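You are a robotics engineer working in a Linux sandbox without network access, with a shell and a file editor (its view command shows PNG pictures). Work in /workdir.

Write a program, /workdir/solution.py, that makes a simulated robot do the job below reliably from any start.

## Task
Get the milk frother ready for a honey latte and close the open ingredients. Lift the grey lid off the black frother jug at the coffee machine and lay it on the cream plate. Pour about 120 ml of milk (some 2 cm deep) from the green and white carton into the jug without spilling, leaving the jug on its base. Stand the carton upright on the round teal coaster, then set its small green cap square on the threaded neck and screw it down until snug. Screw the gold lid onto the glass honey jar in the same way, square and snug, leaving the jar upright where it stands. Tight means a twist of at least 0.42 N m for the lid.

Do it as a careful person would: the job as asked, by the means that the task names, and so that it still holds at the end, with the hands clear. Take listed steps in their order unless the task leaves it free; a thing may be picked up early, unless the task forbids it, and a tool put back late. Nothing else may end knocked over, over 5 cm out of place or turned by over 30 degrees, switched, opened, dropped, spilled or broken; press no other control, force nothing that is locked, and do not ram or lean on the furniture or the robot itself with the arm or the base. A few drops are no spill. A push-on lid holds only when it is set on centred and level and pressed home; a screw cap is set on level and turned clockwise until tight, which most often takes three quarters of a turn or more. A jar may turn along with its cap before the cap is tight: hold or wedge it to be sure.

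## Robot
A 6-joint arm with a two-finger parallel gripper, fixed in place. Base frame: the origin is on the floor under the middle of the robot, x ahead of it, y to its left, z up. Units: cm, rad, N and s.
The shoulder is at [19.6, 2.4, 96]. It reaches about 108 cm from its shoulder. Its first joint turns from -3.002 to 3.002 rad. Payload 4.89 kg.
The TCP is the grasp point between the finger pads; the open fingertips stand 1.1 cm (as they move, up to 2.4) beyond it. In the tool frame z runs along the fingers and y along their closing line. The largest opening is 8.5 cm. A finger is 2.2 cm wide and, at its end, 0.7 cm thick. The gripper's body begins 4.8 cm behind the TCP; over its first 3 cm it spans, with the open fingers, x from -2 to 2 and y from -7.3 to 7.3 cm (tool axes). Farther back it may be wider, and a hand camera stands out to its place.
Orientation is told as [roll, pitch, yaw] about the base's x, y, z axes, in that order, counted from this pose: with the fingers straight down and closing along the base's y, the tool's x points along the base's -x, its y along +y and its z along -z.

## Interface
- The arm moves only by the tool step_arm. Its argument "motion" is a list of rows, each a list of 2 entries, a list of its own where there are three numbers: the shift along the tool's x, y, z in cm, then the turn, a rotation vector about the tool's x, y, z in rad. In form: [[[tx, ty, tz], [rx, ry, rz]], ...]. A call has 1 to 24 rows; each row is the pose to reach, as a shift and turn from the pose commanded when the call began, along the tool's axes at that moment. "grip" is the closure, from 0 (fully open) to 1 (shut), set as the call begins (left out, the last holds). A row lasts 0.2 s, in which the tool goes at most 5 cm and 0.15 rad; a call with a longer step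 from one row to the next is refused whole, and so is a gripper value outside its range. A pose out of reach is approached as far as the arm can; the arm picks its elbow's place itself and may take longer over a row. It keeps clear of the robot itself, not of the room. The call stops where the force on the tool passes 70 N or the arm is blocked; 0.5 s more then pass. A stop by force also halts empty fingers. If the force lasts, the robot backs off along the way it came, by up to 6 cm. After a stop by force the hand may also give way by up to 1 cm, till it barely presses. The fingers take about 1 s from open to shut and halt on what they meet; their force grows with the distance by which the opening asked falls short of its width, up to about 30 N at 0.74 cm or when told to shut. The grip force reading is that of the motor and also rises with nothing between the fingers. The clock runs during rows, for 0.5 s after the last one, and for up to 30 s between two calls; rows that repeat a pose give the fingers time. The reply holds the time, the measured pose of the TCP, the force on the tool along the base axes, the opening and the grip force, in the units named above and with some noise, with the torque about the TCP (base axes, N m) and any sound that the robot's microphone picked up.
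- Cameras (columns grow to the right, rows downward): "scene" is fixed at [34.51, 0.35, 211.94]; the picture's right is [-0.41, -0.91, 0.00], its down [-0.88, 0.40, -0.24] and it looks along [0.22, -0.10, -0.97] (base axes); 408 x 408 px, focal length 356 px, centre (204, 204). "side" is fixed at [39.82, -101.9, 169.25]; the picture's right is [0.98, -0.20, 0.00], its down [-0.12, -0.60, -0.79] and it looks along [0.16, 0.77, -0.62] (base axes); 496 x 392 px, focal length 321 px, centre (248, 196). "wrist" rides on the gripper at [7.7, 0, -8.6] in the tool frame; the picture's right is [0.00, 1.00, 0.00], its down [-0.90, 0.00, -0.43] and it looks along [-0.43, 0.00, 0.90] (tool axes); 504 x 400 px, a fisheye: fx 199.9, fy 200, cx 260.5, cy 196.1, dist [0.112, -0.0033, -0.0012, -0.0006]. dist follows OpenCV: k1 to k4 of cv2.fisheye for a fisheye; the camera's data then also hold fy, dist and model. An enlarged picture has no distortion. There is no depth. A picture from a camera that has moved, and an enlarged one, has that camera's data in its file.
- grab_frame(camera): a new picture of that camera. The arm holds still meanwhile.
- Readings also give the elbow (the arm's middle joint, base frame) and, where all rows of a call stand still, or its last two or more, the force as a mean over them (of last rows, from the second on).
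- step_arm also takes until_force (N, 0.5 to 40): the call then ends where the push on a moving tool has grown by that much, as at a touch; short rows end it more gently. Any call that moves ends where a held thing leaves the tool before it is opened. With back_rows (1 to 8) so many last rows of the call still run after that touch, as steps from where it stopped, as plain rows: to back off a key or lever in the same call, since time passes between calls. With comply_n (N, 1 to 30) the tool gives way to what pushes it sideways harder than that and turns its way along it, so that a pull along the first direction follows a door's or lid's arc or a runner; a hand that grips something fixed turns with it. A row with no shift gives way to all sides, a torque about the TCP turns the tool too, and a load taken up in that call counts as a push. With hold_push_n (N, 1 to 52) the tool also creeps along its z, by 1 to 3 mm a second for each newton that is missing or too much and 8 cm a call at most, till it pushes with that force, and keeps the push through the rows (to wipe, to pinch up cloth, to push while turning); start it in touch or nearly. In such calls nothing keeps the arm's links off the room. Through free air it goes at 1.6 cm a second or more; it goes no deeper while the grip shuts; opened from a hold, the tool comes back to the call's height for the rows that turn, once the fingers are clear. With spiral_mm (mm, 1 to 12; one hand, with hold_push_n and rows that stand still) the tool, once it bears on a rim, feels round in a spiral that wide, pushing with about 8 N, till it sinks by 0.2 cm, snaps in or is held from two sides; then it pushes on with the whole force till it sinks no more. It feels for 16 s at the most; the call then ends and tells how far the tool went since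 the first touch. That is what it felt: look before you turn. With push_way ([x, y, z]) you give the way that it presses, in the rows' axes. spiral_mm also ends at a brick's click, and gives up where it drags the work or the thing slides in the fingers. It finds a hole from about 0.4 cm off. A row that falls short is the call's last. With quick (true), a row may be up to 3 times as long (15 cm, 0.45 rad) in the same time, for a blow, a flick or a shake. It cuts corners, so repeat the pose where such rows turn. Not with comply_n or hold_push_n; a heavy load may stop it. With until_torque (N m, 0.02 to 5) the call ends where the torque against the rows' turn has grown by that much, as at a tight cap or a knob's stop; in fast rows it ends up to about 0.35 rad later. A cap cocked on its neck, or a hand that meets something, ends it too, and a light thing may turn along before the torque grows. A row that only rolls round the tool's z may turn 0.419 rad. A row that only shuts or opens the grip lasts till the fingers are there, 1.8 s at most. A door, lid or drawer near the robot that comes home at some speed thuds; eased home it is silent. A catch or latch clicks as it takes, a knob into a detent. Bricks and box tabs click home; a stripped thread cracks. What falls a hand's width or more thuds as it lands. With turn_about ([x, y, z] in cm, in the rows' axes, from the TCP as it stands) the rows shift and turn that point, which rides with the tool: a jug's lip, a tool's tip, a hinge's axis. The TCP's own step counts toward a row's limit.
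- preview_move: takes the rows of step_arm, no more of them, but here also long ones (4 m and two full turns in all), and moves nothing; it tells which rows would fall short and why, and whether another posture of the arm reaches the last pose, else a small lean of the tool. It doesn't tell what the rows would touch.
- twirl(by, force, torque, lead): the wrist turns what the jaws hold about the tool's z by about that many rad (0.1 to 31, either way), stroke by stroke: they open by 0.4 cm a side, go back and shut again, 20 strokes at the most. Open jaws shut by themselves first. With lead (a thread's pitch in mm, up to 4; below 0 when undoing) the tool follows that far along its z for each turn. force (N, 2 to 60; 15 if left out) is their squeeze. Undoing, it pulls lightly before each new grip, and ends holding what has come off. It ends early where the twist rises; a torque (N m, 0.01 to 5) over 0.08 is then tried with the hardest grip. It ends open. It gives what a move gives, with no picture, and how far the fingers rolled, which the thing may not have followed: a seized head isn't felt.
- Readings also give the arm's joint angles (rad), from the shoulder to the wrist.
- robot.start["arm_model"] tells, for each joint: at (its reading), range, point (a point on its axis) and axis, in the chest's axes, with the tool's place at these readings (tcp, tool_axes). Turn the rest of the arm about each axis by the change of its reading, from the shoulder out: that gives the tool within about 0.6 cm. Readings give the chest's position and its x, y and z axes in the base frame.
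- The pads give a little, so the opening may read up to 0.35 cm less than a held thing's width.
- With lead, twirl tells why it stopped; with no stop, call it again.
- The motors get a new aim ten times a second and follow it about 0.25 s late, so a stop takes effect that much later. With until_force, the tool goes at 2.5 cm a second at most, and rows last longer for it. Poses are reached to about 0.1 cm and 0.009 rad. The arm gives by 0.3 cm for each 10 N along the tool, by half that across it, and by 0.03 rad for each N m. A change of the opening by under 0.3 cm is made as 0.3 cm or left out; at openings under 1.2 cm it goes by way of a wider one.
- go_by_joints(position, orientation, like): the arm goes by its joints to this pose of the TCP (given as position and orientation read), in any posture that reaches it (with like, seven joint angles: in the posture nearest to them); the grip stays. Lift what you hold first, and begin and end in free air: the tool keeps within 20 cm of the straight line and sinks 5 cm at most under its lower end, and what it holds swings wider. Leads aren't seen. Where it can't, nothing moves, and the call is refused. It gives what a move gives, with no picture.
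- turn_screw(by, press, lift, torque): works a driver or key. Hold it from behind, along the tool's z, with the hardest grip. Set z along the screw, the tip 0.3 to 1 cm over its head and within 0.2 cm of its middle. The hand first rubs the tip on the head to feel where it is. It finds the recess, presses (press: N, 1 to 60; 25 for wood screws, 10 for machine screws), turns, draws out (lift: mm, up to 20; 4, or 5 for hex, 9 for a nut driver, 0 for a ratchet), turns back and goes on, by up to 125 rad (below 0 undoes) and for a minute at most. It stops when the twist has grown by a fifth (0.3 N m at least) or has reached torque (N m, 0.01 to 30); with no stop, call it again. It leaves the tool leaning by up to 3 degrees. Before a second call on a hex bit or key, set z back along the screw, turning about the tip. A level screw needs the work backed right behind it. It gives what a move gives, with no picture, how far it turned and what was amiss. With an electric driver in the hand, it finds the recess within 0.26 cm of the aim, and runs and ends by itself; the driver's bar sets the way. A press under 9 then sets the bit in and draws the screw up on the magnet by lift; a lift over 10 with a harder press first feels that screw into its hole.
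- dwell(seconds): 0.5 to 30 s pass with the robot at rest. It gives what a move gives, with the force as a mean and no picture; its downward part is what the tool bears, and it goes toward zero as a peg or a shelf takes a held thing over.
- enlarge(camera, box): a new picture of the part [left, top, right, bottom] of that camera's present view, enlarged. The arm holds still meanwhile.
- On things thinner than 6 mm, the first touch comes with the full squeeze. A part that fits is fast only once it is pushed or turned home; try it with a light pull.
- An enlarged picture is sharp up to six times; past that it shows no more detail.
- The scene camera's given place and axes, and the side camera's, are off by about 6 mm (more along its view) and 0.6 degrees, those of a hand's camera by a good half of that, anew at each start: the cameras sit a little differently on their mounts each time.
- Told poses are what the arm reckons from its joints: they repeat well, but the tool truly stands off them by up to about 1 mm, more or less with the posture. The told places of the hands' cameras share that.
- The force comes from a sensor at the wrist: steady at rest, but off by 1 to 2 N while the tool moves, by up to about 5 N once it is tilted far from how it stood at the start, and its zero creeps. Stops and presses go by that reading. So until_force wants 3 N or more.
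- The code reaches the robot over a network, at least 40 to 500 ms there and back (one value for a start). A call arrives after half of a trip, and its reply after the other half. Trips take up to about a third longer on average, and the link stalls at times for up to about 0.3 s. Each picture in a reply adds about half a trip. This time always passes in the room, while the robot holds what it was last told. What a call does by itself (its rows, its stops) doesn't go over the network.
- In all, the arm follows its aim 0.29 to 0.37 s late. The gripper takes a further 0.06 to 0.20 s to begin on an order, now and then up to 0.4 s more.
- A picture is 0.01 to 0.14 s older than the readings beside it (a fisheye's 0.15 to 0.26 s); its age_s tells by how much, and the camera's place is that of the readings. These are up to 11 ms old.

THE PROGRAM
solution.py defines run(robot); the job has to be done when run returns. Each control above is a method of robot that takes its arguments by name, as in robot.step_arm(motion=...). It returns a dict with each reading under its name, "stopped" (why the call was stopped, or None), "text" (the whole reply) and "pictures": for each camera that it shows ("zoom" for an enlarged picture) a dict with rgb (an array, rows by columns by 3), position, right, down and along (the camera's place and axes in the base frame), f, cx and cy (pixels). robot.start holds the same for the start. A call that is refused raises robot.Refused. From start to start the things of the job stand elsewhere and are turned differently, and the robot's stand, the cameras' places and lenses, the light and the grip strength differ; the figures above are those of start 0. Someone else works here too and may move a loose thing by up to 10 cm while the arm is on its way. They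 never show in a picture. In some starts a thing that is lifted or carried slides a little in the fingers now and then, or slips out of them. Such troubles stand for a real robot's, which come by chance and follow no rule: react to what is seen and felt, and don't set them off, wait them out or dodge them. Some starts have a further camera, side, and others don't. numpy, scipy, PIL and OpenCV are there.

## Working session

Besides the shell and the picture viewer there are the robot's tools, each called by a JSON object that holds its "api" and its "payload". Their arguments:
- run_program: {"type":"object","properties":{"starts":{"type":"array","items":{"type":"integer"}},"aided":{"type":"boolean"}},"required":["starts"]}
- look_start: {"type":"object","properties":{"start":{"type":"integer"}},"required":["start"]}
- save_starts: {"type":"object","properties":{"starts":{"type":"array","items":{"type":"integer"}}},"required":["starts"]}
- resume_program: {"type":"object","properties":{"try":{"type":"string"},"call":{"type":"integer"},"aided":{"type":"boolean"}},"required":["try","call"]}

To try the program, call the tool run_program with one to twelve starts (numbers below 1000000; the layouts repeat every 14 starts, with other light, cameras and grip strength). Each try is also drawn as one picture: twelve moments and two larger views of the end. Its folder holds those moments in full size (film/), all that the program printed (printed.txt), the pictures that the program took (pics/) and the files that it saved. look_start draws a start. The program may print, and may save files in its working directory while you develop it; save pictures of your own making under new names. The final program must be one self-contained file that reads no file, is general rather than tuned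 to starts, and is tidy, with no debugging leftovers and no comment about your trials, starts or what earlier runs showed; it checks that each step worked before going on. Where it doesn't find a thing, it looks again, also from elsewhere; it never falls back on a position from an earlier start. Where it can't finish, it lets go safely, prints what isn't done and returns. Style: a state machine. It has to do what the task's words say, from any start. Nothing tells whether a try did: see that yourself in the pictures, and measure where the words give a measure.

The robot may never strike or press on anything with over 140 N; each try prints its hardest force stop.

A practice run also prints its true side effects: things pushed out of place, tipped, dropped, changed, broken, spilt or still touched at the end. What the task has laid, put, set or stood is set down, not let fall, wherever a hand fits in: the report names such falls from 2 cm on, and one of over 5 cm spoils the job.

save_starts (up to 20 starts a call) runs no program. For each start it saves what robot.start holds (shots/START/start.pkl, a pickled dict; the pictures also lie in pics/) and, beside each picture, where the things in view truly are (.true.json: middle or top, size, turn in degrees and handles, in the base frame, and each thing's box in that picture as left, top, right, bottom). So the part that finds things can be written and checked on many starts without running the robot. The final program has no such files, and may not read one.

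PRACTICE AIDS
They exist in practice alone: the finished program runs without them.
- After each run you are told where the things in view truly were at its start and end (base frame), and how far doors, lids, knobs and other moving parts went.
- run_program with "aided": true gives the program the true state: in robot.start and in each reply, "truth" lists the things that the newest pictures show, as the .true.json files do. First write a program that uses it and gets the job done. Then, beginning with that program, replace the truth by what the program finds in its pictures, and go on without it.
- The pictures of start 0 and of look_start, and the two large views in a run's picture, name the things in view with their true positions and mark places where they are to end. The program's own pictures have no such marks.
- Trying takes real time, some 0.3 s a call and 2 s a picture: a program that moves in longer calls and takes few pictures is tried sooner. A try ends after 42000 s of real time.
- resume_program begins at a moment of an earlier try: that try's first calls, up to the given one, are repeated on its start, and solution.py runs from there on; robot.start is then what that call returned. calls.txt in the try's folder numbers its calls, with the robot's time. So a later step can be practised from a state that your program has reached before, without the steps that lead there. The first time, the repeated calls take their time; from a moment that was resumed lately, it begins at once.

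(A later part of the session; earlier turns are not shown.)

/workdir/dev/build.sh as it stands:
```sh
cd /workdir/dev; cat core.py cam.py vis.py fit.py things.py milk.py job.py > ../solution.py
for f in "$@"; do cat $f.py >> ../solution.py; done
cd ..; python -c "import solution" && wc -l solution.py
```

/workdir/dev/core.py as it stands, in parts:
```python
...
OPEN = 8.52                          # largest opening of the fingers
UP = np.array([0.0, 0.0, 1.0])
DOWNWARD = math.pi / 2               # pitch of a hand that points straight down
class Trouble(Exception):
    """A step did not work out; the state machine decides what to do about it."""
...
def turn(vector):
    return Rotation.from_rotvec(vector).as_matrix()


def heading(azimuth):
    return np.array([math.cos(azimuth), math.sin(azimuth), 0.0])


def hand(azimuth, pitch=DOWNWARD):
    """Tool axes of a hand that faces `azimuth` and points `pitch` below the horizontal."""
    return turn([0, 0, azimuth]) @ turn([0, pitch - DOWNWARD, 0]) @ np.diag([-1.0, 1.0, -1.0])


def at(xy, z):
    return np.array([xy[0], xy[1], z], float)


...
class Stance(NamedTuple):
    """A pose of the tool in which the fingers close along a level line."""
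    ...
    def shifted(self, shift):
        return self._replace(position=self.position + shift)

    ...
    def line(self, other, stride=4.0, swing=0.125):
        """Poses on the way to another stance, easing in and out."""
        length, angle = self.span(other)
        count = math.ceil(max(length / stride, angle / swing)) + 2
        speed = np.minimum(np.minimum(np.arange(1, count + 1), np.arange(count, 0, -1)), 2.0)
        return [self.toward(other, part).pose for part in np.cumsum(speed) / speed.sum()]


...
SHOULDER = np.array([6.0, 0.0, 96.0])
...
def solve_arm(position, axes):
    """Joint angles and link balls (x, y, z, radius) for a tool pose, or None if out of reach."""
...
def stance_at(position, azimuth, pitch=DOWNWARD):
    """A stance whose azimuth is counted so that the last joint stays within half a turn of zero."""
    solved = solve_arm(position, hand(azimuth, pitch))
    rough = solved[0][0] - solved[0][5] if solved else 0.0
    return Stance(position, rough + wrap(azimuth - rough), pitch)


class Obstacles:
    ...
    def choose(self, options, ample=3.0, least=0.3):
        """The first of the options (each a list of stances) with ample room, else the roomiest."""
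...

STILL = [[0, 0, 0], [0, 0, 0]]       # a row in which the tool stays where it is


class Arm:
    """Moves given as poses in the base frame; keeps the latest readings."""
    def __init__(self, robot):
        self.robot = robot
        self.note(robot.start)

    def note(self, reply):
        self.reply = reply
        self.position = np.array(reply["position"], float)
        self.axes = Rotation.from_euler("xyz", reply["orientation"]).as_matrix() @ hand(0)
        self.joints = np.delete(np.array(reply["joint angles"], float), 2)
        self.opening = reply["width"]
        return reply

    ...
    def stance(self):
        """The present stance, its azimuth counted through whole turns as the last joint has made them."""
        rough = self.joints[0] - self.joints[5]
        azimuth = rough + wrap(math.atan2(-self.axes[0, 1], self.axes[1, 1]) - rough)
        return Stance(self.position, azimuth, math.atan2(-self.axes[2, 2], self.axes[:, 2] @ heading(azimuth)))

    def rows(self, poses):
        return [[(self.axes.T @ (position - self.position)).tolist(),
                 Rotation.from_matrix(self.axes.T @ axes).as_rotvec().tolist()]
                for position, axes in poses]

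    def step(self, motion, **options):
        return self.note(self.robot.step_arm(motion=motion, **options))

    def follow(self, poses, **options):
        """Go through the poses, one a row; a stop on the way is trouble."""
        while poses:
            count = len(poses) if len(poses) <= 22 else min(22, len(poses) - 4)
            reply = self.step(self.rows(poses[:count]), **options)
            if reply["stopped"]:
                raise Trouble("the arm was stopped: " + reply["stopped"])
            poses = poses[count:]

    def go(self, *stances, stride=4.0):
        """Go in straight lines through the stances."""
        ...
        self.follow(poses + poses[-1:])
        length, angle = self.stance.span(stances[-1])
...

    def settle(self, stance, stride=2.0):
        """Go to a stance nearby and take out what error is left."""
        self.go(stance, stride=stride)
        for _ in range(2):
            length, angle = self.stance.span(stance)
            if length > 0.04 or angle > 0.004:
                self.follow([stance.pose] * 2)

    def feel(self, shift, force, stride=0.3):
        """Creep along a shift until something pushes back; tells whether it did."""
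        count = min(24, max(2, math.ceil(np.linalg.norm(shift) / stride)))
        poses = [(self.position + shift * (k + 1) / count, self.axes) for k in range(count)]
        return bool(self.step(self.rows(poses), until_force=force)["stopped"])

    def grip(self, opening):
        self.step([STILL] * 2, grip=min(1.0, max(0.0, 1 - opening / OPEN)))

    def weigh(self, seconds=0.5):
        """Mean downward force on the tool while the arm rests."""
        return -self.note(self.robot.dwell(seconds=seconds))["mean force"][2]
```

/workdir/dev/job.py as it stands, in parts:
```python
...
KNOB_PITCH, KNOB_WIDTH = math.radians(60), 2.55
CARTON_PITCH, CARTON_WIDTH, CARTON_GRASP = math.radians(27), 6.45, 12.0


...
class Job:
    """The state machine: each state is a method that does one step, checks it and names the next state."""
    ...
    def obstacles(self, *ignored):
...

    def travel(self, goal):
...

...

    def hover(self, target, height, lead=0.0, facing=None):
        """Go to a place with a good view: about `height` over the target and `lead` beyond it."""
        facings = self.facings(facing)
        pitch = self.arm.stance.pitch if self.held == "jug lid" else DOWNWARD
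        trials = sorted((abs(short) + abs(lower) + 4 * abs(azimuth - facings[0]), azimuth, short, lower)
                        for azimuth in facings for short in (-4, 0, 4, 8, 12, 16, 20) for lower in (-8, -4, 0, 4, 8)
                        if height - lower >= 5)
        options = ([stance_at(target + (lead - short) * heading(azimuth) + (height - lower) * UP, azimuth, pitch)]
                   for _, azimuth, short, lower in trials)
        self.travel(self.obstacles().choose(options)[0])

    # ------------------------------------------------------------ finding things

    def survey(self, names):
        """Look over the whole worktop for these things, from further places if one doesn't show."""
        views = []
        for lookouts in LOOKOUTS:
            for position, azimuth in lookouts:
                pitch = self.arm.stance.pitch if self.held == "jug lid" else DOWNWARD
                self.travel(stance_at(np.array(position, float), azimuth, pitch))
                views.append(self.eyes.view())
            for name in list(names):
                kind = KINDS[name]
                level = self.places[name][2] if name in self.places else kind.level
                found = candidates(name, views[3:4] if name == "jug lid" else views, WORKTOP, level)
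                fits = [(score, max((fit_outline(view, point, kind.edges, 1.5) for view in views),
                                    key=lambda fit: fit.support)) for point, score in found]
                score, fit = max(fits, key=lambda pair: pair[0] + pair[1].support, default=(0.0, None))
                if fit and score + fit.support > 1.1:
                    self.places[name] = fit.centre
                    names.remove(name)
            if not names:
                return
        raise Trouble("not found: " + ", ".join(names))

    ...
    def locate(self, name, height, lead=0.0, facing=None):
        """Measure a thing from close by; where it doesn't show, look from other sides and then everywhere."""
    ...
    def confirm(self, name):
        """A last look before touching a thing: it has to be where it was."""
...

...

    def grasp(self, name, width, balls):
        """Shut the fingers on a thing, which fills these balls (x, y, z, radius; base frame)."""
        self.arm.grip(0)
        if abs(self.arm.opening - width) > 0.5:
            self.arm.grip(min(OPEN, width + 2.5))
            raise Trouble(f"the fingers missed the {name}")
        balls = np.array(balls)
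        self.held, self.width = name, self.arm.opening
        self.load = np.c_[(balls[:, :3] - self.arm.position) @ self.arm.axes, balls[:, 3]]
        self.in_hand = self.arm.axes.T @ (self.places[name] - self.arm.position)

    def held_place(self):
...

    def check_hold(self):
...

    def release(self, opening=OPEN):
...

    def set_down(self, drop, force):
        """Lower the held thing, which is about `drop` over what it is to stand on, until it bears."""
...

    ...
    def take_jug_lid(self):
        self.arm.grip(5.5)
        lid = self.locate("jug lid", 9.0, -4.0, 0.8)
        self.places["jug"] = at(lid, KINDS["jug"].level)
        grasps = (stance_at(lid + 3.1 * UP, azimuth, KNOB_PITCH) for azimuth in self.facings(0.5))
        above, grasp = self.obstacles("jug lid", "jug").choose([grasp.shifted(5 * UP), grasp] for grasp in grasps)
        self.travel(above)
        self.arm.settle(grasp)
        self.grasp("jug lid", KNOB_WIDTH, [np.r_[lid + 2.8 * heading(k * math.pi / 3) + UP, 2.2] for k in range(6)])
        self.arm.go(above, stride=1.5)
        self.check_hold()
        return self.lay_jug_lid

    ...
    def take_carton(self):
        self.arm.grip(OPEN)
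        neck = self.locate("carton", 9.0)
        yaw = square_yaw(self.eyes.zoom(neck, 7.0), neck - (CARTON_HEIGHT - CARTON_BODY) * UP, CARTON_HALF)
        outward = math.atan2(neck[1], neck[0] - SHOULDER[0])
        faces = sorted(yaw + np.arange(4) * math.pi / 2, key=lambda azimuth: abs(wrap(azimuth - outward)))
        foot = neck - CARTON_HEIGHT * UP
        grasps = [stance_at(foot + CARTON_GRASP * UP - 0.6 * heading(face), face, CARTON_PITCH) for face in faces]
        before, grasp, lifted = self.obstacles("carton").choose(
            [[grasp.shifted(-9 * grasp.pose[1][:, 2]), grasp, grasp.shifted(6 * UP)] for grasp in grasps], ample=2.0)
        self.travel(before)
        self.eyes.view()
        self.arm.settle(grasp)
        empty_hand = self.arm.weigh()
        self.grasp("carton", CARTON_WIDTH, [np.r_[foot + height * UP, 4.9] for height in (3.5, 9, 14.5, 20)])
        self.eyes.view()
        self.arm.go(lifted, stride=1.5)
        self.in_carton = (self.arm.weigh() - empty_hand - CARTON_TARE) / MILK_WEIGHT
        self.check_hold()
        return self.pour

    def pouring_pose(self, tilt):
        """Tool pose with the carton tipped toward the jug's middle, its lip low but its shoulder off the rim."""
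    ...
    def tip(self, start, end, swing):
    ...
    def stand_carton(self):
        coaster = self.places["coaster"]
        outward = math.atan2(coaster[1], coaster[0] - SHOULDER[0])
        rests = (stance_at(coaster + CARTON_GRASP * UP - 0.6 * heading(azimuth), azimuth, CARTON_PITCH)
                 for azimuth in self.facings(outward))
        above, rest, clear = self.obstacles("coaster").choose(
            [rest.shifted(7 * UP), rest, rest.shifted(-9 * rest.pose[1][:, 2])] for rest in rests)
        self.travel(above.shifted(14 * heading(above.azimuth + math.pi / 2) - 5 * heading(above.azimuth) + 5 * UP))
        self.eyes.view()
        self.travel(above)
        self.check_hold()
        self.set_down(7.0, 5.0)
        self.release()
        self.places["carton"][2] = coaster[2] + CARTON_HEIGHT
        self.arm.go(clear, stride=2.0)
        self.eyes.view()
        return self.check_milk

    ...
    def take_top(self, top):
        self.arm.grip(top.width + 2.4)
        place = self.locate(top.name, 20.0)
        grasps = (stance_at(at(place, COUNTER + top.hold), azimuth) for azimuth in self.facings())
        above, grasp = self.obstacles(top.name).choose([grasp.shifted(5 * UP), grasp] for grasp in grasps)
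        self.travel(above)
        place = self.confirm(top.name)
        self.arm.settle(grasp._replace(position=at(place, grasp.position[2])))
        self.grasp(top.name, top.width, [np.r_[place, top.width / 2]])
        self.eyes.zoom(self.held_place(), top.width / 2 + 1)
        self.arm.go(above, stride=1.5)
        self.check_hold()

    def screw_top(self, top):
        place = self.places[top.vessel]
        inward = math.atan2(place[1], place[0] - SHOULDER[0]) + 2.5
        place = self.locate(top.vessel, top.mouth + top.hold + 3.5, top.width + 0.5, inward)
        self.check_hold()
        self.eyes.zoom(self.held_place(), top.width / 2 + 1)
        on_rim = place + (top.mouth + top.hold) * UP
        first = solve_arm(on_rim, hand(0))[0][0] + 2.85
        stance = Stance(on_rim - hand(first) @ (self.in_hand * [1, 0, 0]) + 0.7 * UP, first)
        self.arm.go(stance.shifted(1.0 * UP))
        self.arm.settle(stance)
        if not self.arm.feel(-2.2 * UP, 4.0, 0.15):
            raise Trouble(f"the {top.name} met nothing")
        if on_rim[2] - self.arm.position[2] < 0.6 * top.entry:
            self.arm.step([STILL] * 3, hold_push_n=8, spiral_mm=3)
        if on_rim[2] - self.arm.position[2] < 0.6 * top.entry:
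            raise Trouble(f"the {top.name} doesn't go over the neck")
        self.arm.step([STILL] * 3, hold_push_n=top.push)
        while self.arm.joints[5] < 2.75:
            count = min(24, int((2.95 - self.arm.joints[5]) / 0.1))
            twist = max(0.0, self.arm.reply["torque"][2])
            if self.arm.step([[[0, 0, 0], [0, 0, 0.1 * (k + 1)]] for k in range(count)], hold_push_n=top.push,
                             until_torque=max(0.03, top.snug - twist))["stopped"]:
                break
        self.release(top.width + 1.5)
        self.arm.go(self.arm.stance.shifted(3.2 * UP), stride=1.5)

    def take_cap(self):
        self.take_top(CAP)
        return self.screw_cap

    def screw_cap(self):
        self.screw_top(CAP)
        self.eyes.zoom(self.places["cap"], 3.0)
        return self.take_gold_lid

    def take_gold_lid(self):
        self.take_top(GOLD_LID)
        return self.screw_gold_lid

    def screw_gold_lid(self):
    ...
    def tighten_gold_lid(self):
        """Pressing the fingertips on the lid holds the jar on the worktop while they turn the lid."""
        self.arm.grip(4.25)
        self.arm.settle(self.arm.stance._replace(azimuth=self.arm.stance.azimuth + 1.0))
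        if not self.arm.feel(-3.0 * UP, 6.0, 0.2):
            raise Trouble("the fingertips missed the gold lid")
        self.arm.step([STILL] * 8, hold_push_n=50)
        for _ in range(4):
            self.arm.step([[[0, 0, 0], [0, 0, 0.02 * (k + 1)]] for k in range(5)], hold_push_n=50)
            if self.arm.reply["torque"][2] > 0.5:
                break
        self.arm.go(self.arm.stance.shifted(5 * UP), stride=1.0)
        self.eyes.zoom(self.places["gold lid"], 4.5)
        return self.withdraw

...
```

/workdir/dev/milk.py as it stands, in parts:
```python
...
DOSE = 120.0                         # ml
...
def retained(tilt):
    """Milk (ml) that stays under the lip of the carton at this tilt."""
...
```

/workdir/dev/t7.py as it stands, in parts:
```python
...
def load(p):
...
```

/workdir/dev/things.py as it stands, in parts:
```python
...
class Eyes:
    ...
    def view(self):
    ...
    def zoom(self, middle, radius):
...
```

```bash
cd /workdir; ls runs | tail -2; python - <<'EOF'
import pickle,numpy as np,glob
D=sorted(glob.glob('runs/014*'))[0]
for e in pickle.load(open(D+'/rec.pkl','rb'))['rec']:
    r=e['reply']
    if 'pic' in e or e['state']!='-': continue
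    if len(e['args'].get('motion',[]))>1: print('\nmove',round(r['clock'],2),r['wrist_force'][2],end=': ')
    else: print('%.1f %s/%s'%(r['clock'],r.get('mean force',[0,0,'-'])[2],r['wrist_force'][2]),end='  ')
EOF
```

```text
013_start4
014_start3

move 84.3 1.0: 85.4 0.94/0.8  
move 86.5 0.9: 87.6 0.81/0.9  
move 89.0 0.9: 90.1 0.75/0.9  
move 91.4 0.5: 
move 93.6 0.4: 94.7 0.44/0.3  95.8 0.44/0.5  
move 97.9 -7.9: 99.0 -7.82/-7.8  
move 102.3 -8.7: 
move 105.8 -7.3: 
move 107.2 -7.4: 108.1 -7.11/-7.0  109.0 -7.05/-7.0  109.9 -7.0/-6.9  110.8 -6.94/-7.1  111.7 -6.9/-6.8  112.6 -6.89/-6.9  113.5 -6.86/-6.9  114.4 -6.87/-6.9  115.3 -6.87/-6.8  116.3 -6.85/-6.7  117.2 -6.84/-6.8  118.1 -6.84/-7.0  119.0 -6.83/-6.9  119.9 -6.79/-6.9  120.8 -/-7.1  121.8 -6.93/-6.7  122.7 -6.73/-6.5  123.6 -6.63/-6.5  124.5 -6.54/-6.6  125.5 -6.46/-6.4  126.4 -6.42/-6.4  127.3 -6.36/-6.1  128.2 -6.28/-6.3  129.1 -6.24/-6.2  130.0 -6.2/-6.3  130.9 -6.14/-6.2  131.8 -6.14/-6.2  132.8 -6.11/-6.0  133.7 -6.04/-6.0  134.6 -/-5.4  135.7 -5.2/-5.1  136.8 -4.97/-5.0  137.9 -4.8/-4.9  139.0 -4.66/-4.7  140.1 -4.62/-4.4  141.2 -4.55/-4.4  142.3 -4.5/-4.4  143.3 -4.42/-4.2  144.4 -4.41/-4.5  145.6 -4.39/-4.3  146.7 -4.39/-4.3  147.8 -4.36/-4.4  148.8 -4.35/-4.4  149.9 -4.35/-4.3  151.1 -/-4.6  152.0 -3.87/-3.7  152.9 -3.75/-3.7  153.8 -3.66/-3.5  154.7 -3.56/-3.4  155.7 -3.45/-3.4  156.6 -3.36/-3.3  157.5 -3.33/-3.4  158.4 -3.29/-3.4  159.3 -3.24/-3.2  160.2 -3.21/-3.2  161.2 -3.19/-3.2  162.1 -3.18/-3.1  163.1 -3.18/-3.0  164.0 -3.15/-3.3  
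move 167.5 -4.7: 
```

```bash
cd /workdir; ls -la --time-style=full-iso runs/014_start3 runs/014_start3/pics runs/013_start3 | awk '{print $7,$9}' | cut -c1-8,19- | head -40; ls -la --time-style=full-iso runs/013_start*/solution.py dev/debug.py dev/tplan.py| awk '{print $7,$9}'; uptime
```

```text
 
 
22:02:38 .
22:17:37 ..
00:00:00 calls.txt
22:02:38 film
00:00:00 film.png
22:02:01 log.txt
22:00:14 pics
22:02:01 printed.txt
22:02:01 rec.pkl
21:46:46 solution.py
 
 
 
00:25:01 .
22:17:37 ..
00:00:00 calls.txt
00:25:01 film
00:00:00 film.png
00:24:14 log.txt
00:24:14 pics
00:24:14 printed.txt
00:24:14 rec.pkl
22:17:37 solution.py
 
 
 
00:24:14 .
00:25:01 ..
00:00:00 152_wrist.json
00:00:00 152_wrist.png
00:00:00 159_wrist.json
00:00:00 159_wrist.png
00:00:00 162_wrist.json
00:00:00 162_wrist.png
00:00:00 163_zoom.json
00:00:00 163_zoom.png
00:00:00 166_wrist.json
00:00:00 166_wrist.png
22:16:43.931675779 dev/debug.py
21:45:35.303411461 dev/tplan.py
21:46:46.481605433 runs/013_start0/solution.py
21:46:44.685030448 runs/013_start11/solution.py
21:46:46.531909409 runs/013_start3/solution.py
21:46:46.089938813 runs/013_start4/solution.py
 00:25:33 up  7:24,  0 users,  load average: 0.00, 0.00, 0.00
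```

View /workdir/runs/014_start3/film.png

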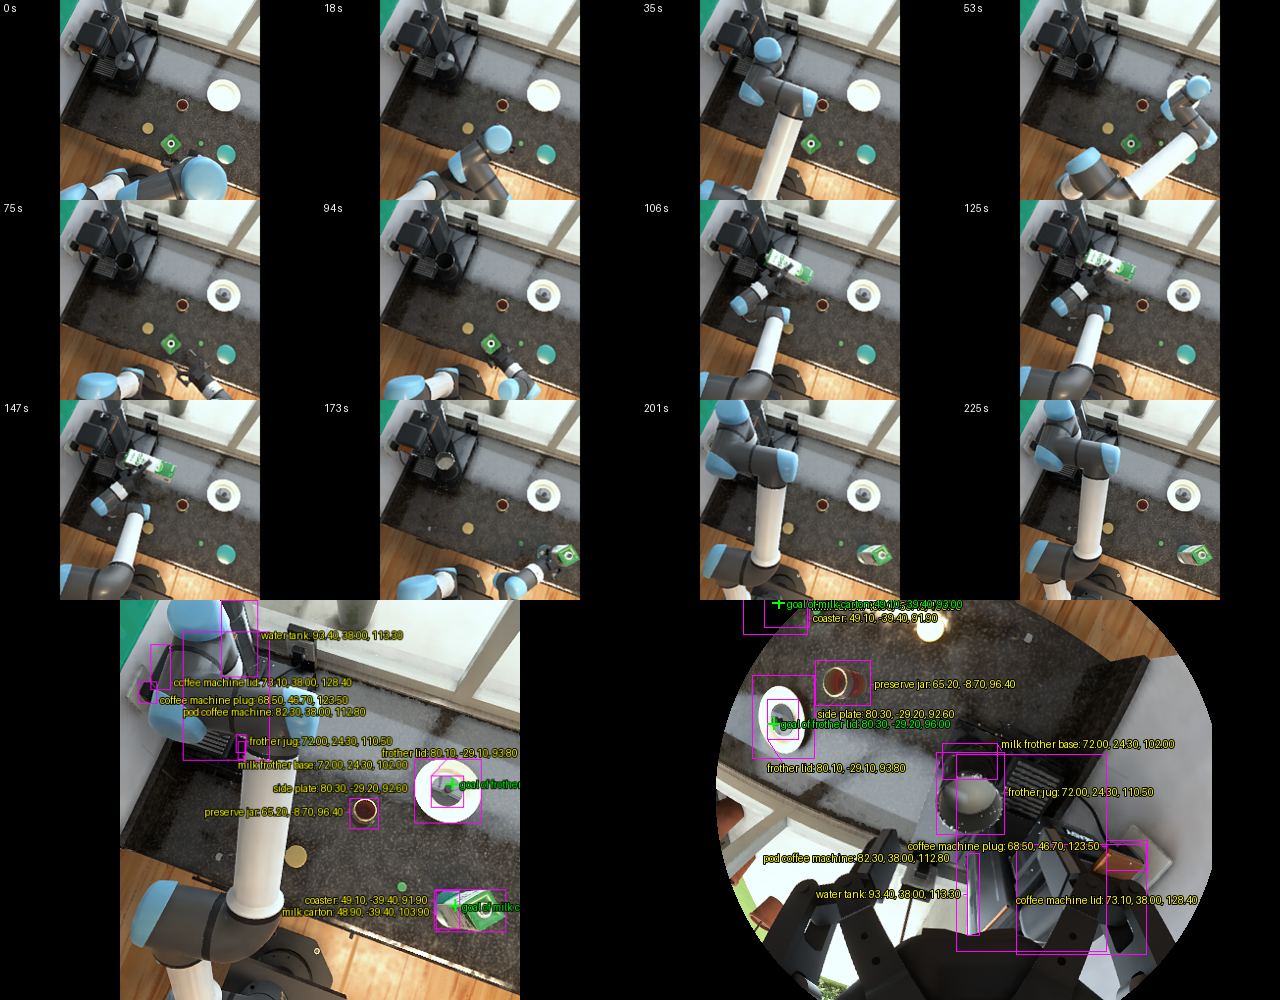

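```bash
cd /workdir
cat > dev/t9.py <<'EOF'
import pickle,numpy as np,glob,sys
sys.path.insert(0,'.'); exec(open('dev/core.py').read())
rows=[]
for D in sorted(glob.glob('runs/013*')):
    prev=None
    for e in pickle.load(open(D+'/rec.pkl','rb'))['rec']:
        if 'pic' in e: continue
        r=e['reply']
        if prev is not None and e['by'][1]=='follow' and not r['stopped']:
            ax=Rotation.from_euler('xyz',prev['orientation']).as_matrix()@hand(0)
            ask=ax@np.array(e['args']['motion'][-1][0]); got=np.array(r['position'])-prev['position']
            rows.append(np.r_[ask,got-ask,len(e['args']['motion'])])
            if e['by'][2]=='settle' and D.endswith(('0','3')): print(e['n'],ask.round(2),(got-ask).round(2))
        prev=r
R=np.array(rows)
for lo,hi in((0,.3),(.3,3),(3,10),(10,99)):
    m=(np.linalg.norm(R[:,:3],axis=1)>=lo)&(np.linalg.norm(R[:,:3],axis=1)<hi); print(lo,hi,m.sum(),np.median(abs(R[m,3:6]),0).round(3),R[m,3:6].mean(0).round(3))
EOF
python dev/t9.py
```

```text
45 [0.   0.   0.08] [-0.01  0.01  0.02]
79 [ 0.02 -0.09 -0.03] [ 0.02 -0.07  0.04]
80 [-0.02  0.07 -0.04] [ 0.    0.03 -0.03]
90 [-0.06 -0.03 -0.06] [ 0.01 -0.08 -0.05]
91 [-0.01  0.08  0.05] [-0.04  0.09  0.06]
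25 [-0.05  0.01  0.07] [0.01 0.11 0.06]
26 [-0.01 -0.11 -0.06] [ 0.03  0.01 -0.05]
48 [ 0.03  0.03 -0.03] [-0.04 -0.03 -0.11]
49 [0.04 0.03 0.11] [ 0.05 -0.03  0.01]
82 [ 0.04  0.07 -0.05] [ 0.01  0.06 -0.04]
83 [-0.01 -0.06  0.04] [ 0.04 -0.04  0.04]
93 [-0.06 -0.02 -0.08] [-0.06 -0.02 -0.05]
94 [0.06 0.02 0.05] [ 0.04  0.04 -0.03]
110 [-0.05  0.   -0.04] [ 0.02  0.01 -0.05]
111 [-0.02 -0.01  0.05] [-0.08 -0.04  0.05]
122 [ 0.05 -0.01 -0.01] [0.06 0.04 0.02]
123 [-0.06 -0.04 -0.02] [-0.04 -0.    0.02]
0 0.3 41 [0.036 0.025 0.03 ] [ 0.001  0.003 -0.006]
0.3 3 18 [0.025 0.04  0.025] [0.006 0.008 0.01 ]
3 10 60 [0.027 0.024 0.032] [-0.005  0.001 -0.012]
10 99 65 [0.03 0.03 0.05] [ 0.011 -0.002 -0.006]
```

```bash
cd /workdir; python - <<'EOF'
s=open('dev/core.py').read()
s=s.replace('''        self.note(robot.start)

''','''        self.note(robot.start)
        self.aim = self.position, self.axes      # the commanded pose, from which rows count

''')
a=s.index('    def rows(self, poses)'); b=s.index('    def follow(')
s=s[:a]+'''    def move(self, poses, **options):
        """One call of step_arm, a pose a row; tells why it stopped early, if it did."""
        position, axes = self.aim
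        rows = [[(axes.T @ (goal - position)).tolist(), Rotation.from_matrix(axes.T @ turned).as_rotvec().tolist()]
                for goal, turned in poses]
        stopped = self.note(self.robot.step_arm(motion=rows, **options))["stopped"]
        position, axes = poses[-1]
        shift, lean = self.position - position, Rotation.from_matrix(self.axes @ axes.T).as_rotvec()
        on_course = not stopped and np.linalg.norm(shift) < 0.25 and np.linalg.norm(lean) < 0.025
        trust = 0.25 if on_course else 1.0
        self.aim = position + trust * shift, turn(trust * lean) @ axes
        return stopped

'''+s[b:]
s=s.replace('''    def follow(self, poses, **options):''','''    def follow(self, poses):''').replace('''            reply = self.step(self.rows(poses[:count]), **options)
            if reply["stopped"]:
                raise Trouble("the arm was stopped: " + reply["stopped"])
''','''            stopped = self.move(poses[:count])
            if stopped:
                raise Trouble("the arm was " + stopped)
''')
a=s.index('    def settle(self'); b=s.index('    def weigh(')
s=s[:a]+'''    def feel(self, shift, force, stride=0.3):
        """Creep along a shift until something pushes back; tells whether it did."""
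        count = min(24, max(2, math.ceil(np.linalg.norm(shift) / stride)))
        position, axes = self.aim
        return bool(self.move([(position + shift * (k + 1) / count, axes) for k in range(count)], until_force=force))

    def twist(self, count, step, **options):
        """Rows that each roll the tool clockwise by `step`."""
        position, axes = self.aim
        return self.move([(position, axes @ turn([0, 0, step * (k + 1)])) for k in range(count)], **options)

    def grip(self, opening):
        self.twist(2, 0.0, grip=min(1.0, max(0.0, 1 - opening / OPEN)))

'''+s[b:]
s=s.replace('''STILL = [[0, 0, 0], [0, 0, 0]]       # a row in which the tool stays where it is


''','')
s=s.replace('''    def weigh(self, seconds=0.5):
        """Mean downward force on the tool while the arm rests."""
        return -self.note(self.robot.dwell(seconds=seconds))["mean force"][2]
''','''    def weigh(self):
        """Mean downward force on the tool while the arm rests."""
        return -self.note(self.robot.dwell(seconds=0.5))["mean force"][2]
''')
open('dev/core.py','w').write(s)

s=open('dev/job.py').read()
s=s.replace('self.arm.settle(grasp)','self.arm.go(grasp, stride=2.0)').replace('self.arm.settle(grasp._replace(position=at(place, grasp.position[2])))','self.arm.go(grasp._replace(position=at(place, grasp.position[2])), stride=2.0)')
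a=s.index('    def hover('); b=s.index('    # ------------------------------------------------------------ finding')
s=s[:a]+'''    def hover(self, target, height, lead=0.0, facing=None):
        """Go to a place with a good view: about `height` over the target and `lead` beyond it.

        The carton in the hand hides what is straight ahead, so it is held off to one side.
        """
        facings = self.facings(facing)
        pitch = HOLDING_PITCH.get(self.held, DOWNWARD)
        sides, lowest = ((16, -16), height) if self.held == "carton" else ((0,), 5)
        trials = sorted((abs(short) + abs(lower) + 4 * abs(azimuth - facings[0]), azimuth, short, lower, side)
                        for azimuth in facings for short in (-4, 0, 4, 8, 12, 16, 20) for lower in (-8, -4, 0, 4, 8)
                        for side in sides if height - lower >= lowest)
        options = ([stance_at(target + turn(azimuth * UP) @ [lead - short, side, height - lower], azimuth, pitch)]
                   for _, azimuth, short, lower, side in trials)
        self.travel(self.obstacles().choose(options)[0])

'''+s[b:]
s=s.replace('''                pitch = self.arm.stance.pitch if self.held == "jug lid" else DOWNWARD
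                self.travel(stance_at(np.array(position, float), azimuth, pitch))''','''                self.travel(stance_at(np.array(position, float), azimuth, HOLDING_PITCH.get(self.held, DOWNWARD)))''')
s=s.replace('''CARTON_PITCH, CARTON_WIDTH, CARTON_GRASP = math.radians(27), 6.45, 12.0
''','''CARTON_PITCH, CARTON_WIDTH, CARTON_GRASP = math.radians(27), 6.65, 12.0
CARTON_SQUEEZE = 6.3                 # opening asked for: a harder grip would crush the carton
HOLDING_PITCH = {"jug lid": KNOB_PITCH, "carton": CARTON_PITCH}
''')
s=s.replace('''    def grasp(self, name, width, balls):''','''    def grasp(self, name, width, balls, squeeze=0.0):''').replace('''        self.arm.grip(0)
        if abs(self.arm.opening - width) > 0.5:''','''        self.arm.grip(squeeze)
        if abs(self.arm.opening - width) > 0.3 or self.arm.reply["grip_force"] < 6:''')
s=s.replace('''for height in (3.5, 9, 14.5, 20)])''','''for height in (3.5, 9, 14.5, 20)],
                   CARTON_SQUEEZE)''')
s=s.replace('''        self.eyes.view()
        self.set_down(7.0, 4.0)''','''        self.confirm("plate")
        self.set_down(7.0, 4.0)''')
s=s.replace('''        outward = math.atan2(coaster[1], coaster[0] - SHOULDER[0])
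''','''        outward = math.atan2(coaster[1], coaster[0] - SHOULDER[0])
        coaster = self.locate("coaster", CARTON_GRASP + 6, -10.0, outward)
''').replace('''        self.travel(above.shifted(14 * heading(above.azimuth + math.pi / 2) - 5 * heading(above.azimuth) + 5 * UP))
        self.eyes.view()
''','')
a=s.index('    def screw_top('); b=s.index('    def take_cap(')
s=s[:a]+'''    def screw_top(self, top):
        place = self.places[top.vessel]
        outward = math.atan2(place[1], place[0] - SHOULDER[0])
        height, lead = top.mouth + top.hold + 3.5, top.width + 0.5
        first = self.locate(top.vessel, height, lead, outward - 1.75)
        self.hover(first, height, lead, self.arm.stance.azimuth + math.pi)
        second = self.confirm(top.vessel)
        self.log = first, second
        place = self.places[top.vessel] = (first + second) / 2
        self.check_hold()
        self.eyes.zoom(self.held_place(), top.width / 2 + 1)
        rim = place + (top.mouth + top.hold) * UP
        azimuth = solve_arm(rim, hand(0))[0][0] + 2.85
        on_rim = Stance(rim - hand(azimuth) @ (self.in_hand * [1, 0, 0]), azimuth)
        self.arm.go(on_rim.shifted(2.0 * UP))
        self.set_on(top, on_rim)
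        self.arm.twist(3, 0.0, hold_push_n=top.push)
        while self.arm.joints[5] < 2.75:
            count = min(24, int((2.95 - self.arm.joints[5]) / 0.1))
            twist = max(0.0, self.arm.reply["torque"][2])
            if self.arm.twist(count, 0.1, hold_push_n=top.push, until_torque=max(0.03, top.snug - twist)):
                break
        self.release(top.width + 1.5)
        self.arm.go(self.arm.stance.shifted(3.2 * UP), stride=1.5)

    def set_on(self, top, on_rim):
        """Lower the top over the neck. Where it lands on the rim, the torque tells which way to shift it."""
        for _ in range(7):
            self.arm.go(on_rim.shifted(0.5 * UP), stride=1.0)
            if not self.arm.feel(-2.0 * UP, 4.0, 0.15):
                raise Trouble(f"the {top.name} met nothing")
            before = np.r_[self.arm.reply["wrist_force"], self.arm.reply["torque"]]
            landed = self.arm.position
            self.arm.twist(4, 0.0, hold_push_n=10)
            if on_rim.position[2] - self.arm.position[2] > 0.6 * top.entry:
                return
            force, torque = np.split(np.r_[self.arm.reply["wrist_force"], self.arm.reply["torque"]] - before, 2)
            side = np.cross(UP, 100 * torque + top.hold * np.cross(UP, force))
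            on_rim = Stance(at(landed + 0.14 * side / (np.linalg.norm(side) + 1e-6), on_rim.position[2]), on_rim.azimuth)
        raise Trouble(f"the {top.name} doesn't go over the neck")

'''+s[b:]
a=s.index('        self.arm.grip(4.25)'); b=s.index('        self.eyes.zoom(self.places["gold lid"], 4.5)')
s=s[:a]+'''        self.arm.go(self.arm.stance.shifted(0.6 * UP)._replace(azimuth=self.arm.stance.azimuth + 1.0))
        self.arm.grip(2.6)
        if not self.arm.feel(-3.0 * UP, 6.0, 0.2):
            raise Trouble("the fingertips missed the gold lid")
        self.arm.twist(10, 0.0, hold_push_n=50)
        for _ in range(4):
            self.arm.twist(5, 0.02, hold_push_n=50)
            if self.arm.reply["torque"][2] > 0.5:
                break
        above = self.arm.stance.shifted(5 * UP)
        self.arm.move(self.arm.stance.line(above, 1.0))
        self.arm.go(above)
'''+s[b:]
open('dev/job.py','w').write(s)
EOF
cat > dev/nopour.py <<'EOF'
def _pour(self):
    self.travel(stance_at(self.pouring_pose(0)[0], 0.0, CARTON_PITCH)); self.eyes.view()
    self.arm.follow(self.tip(0,0.9,0.1)+self.tip(0.9,0,0.1)); self.check_hold(); self.milk=DOSE
    return self.stand_carton
Job.pour=_pour
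Job.check_milk=lambda self: self.take_cap
EOF
sh dev/build.sh debug nopour
```

```text
1117 solution.py
```

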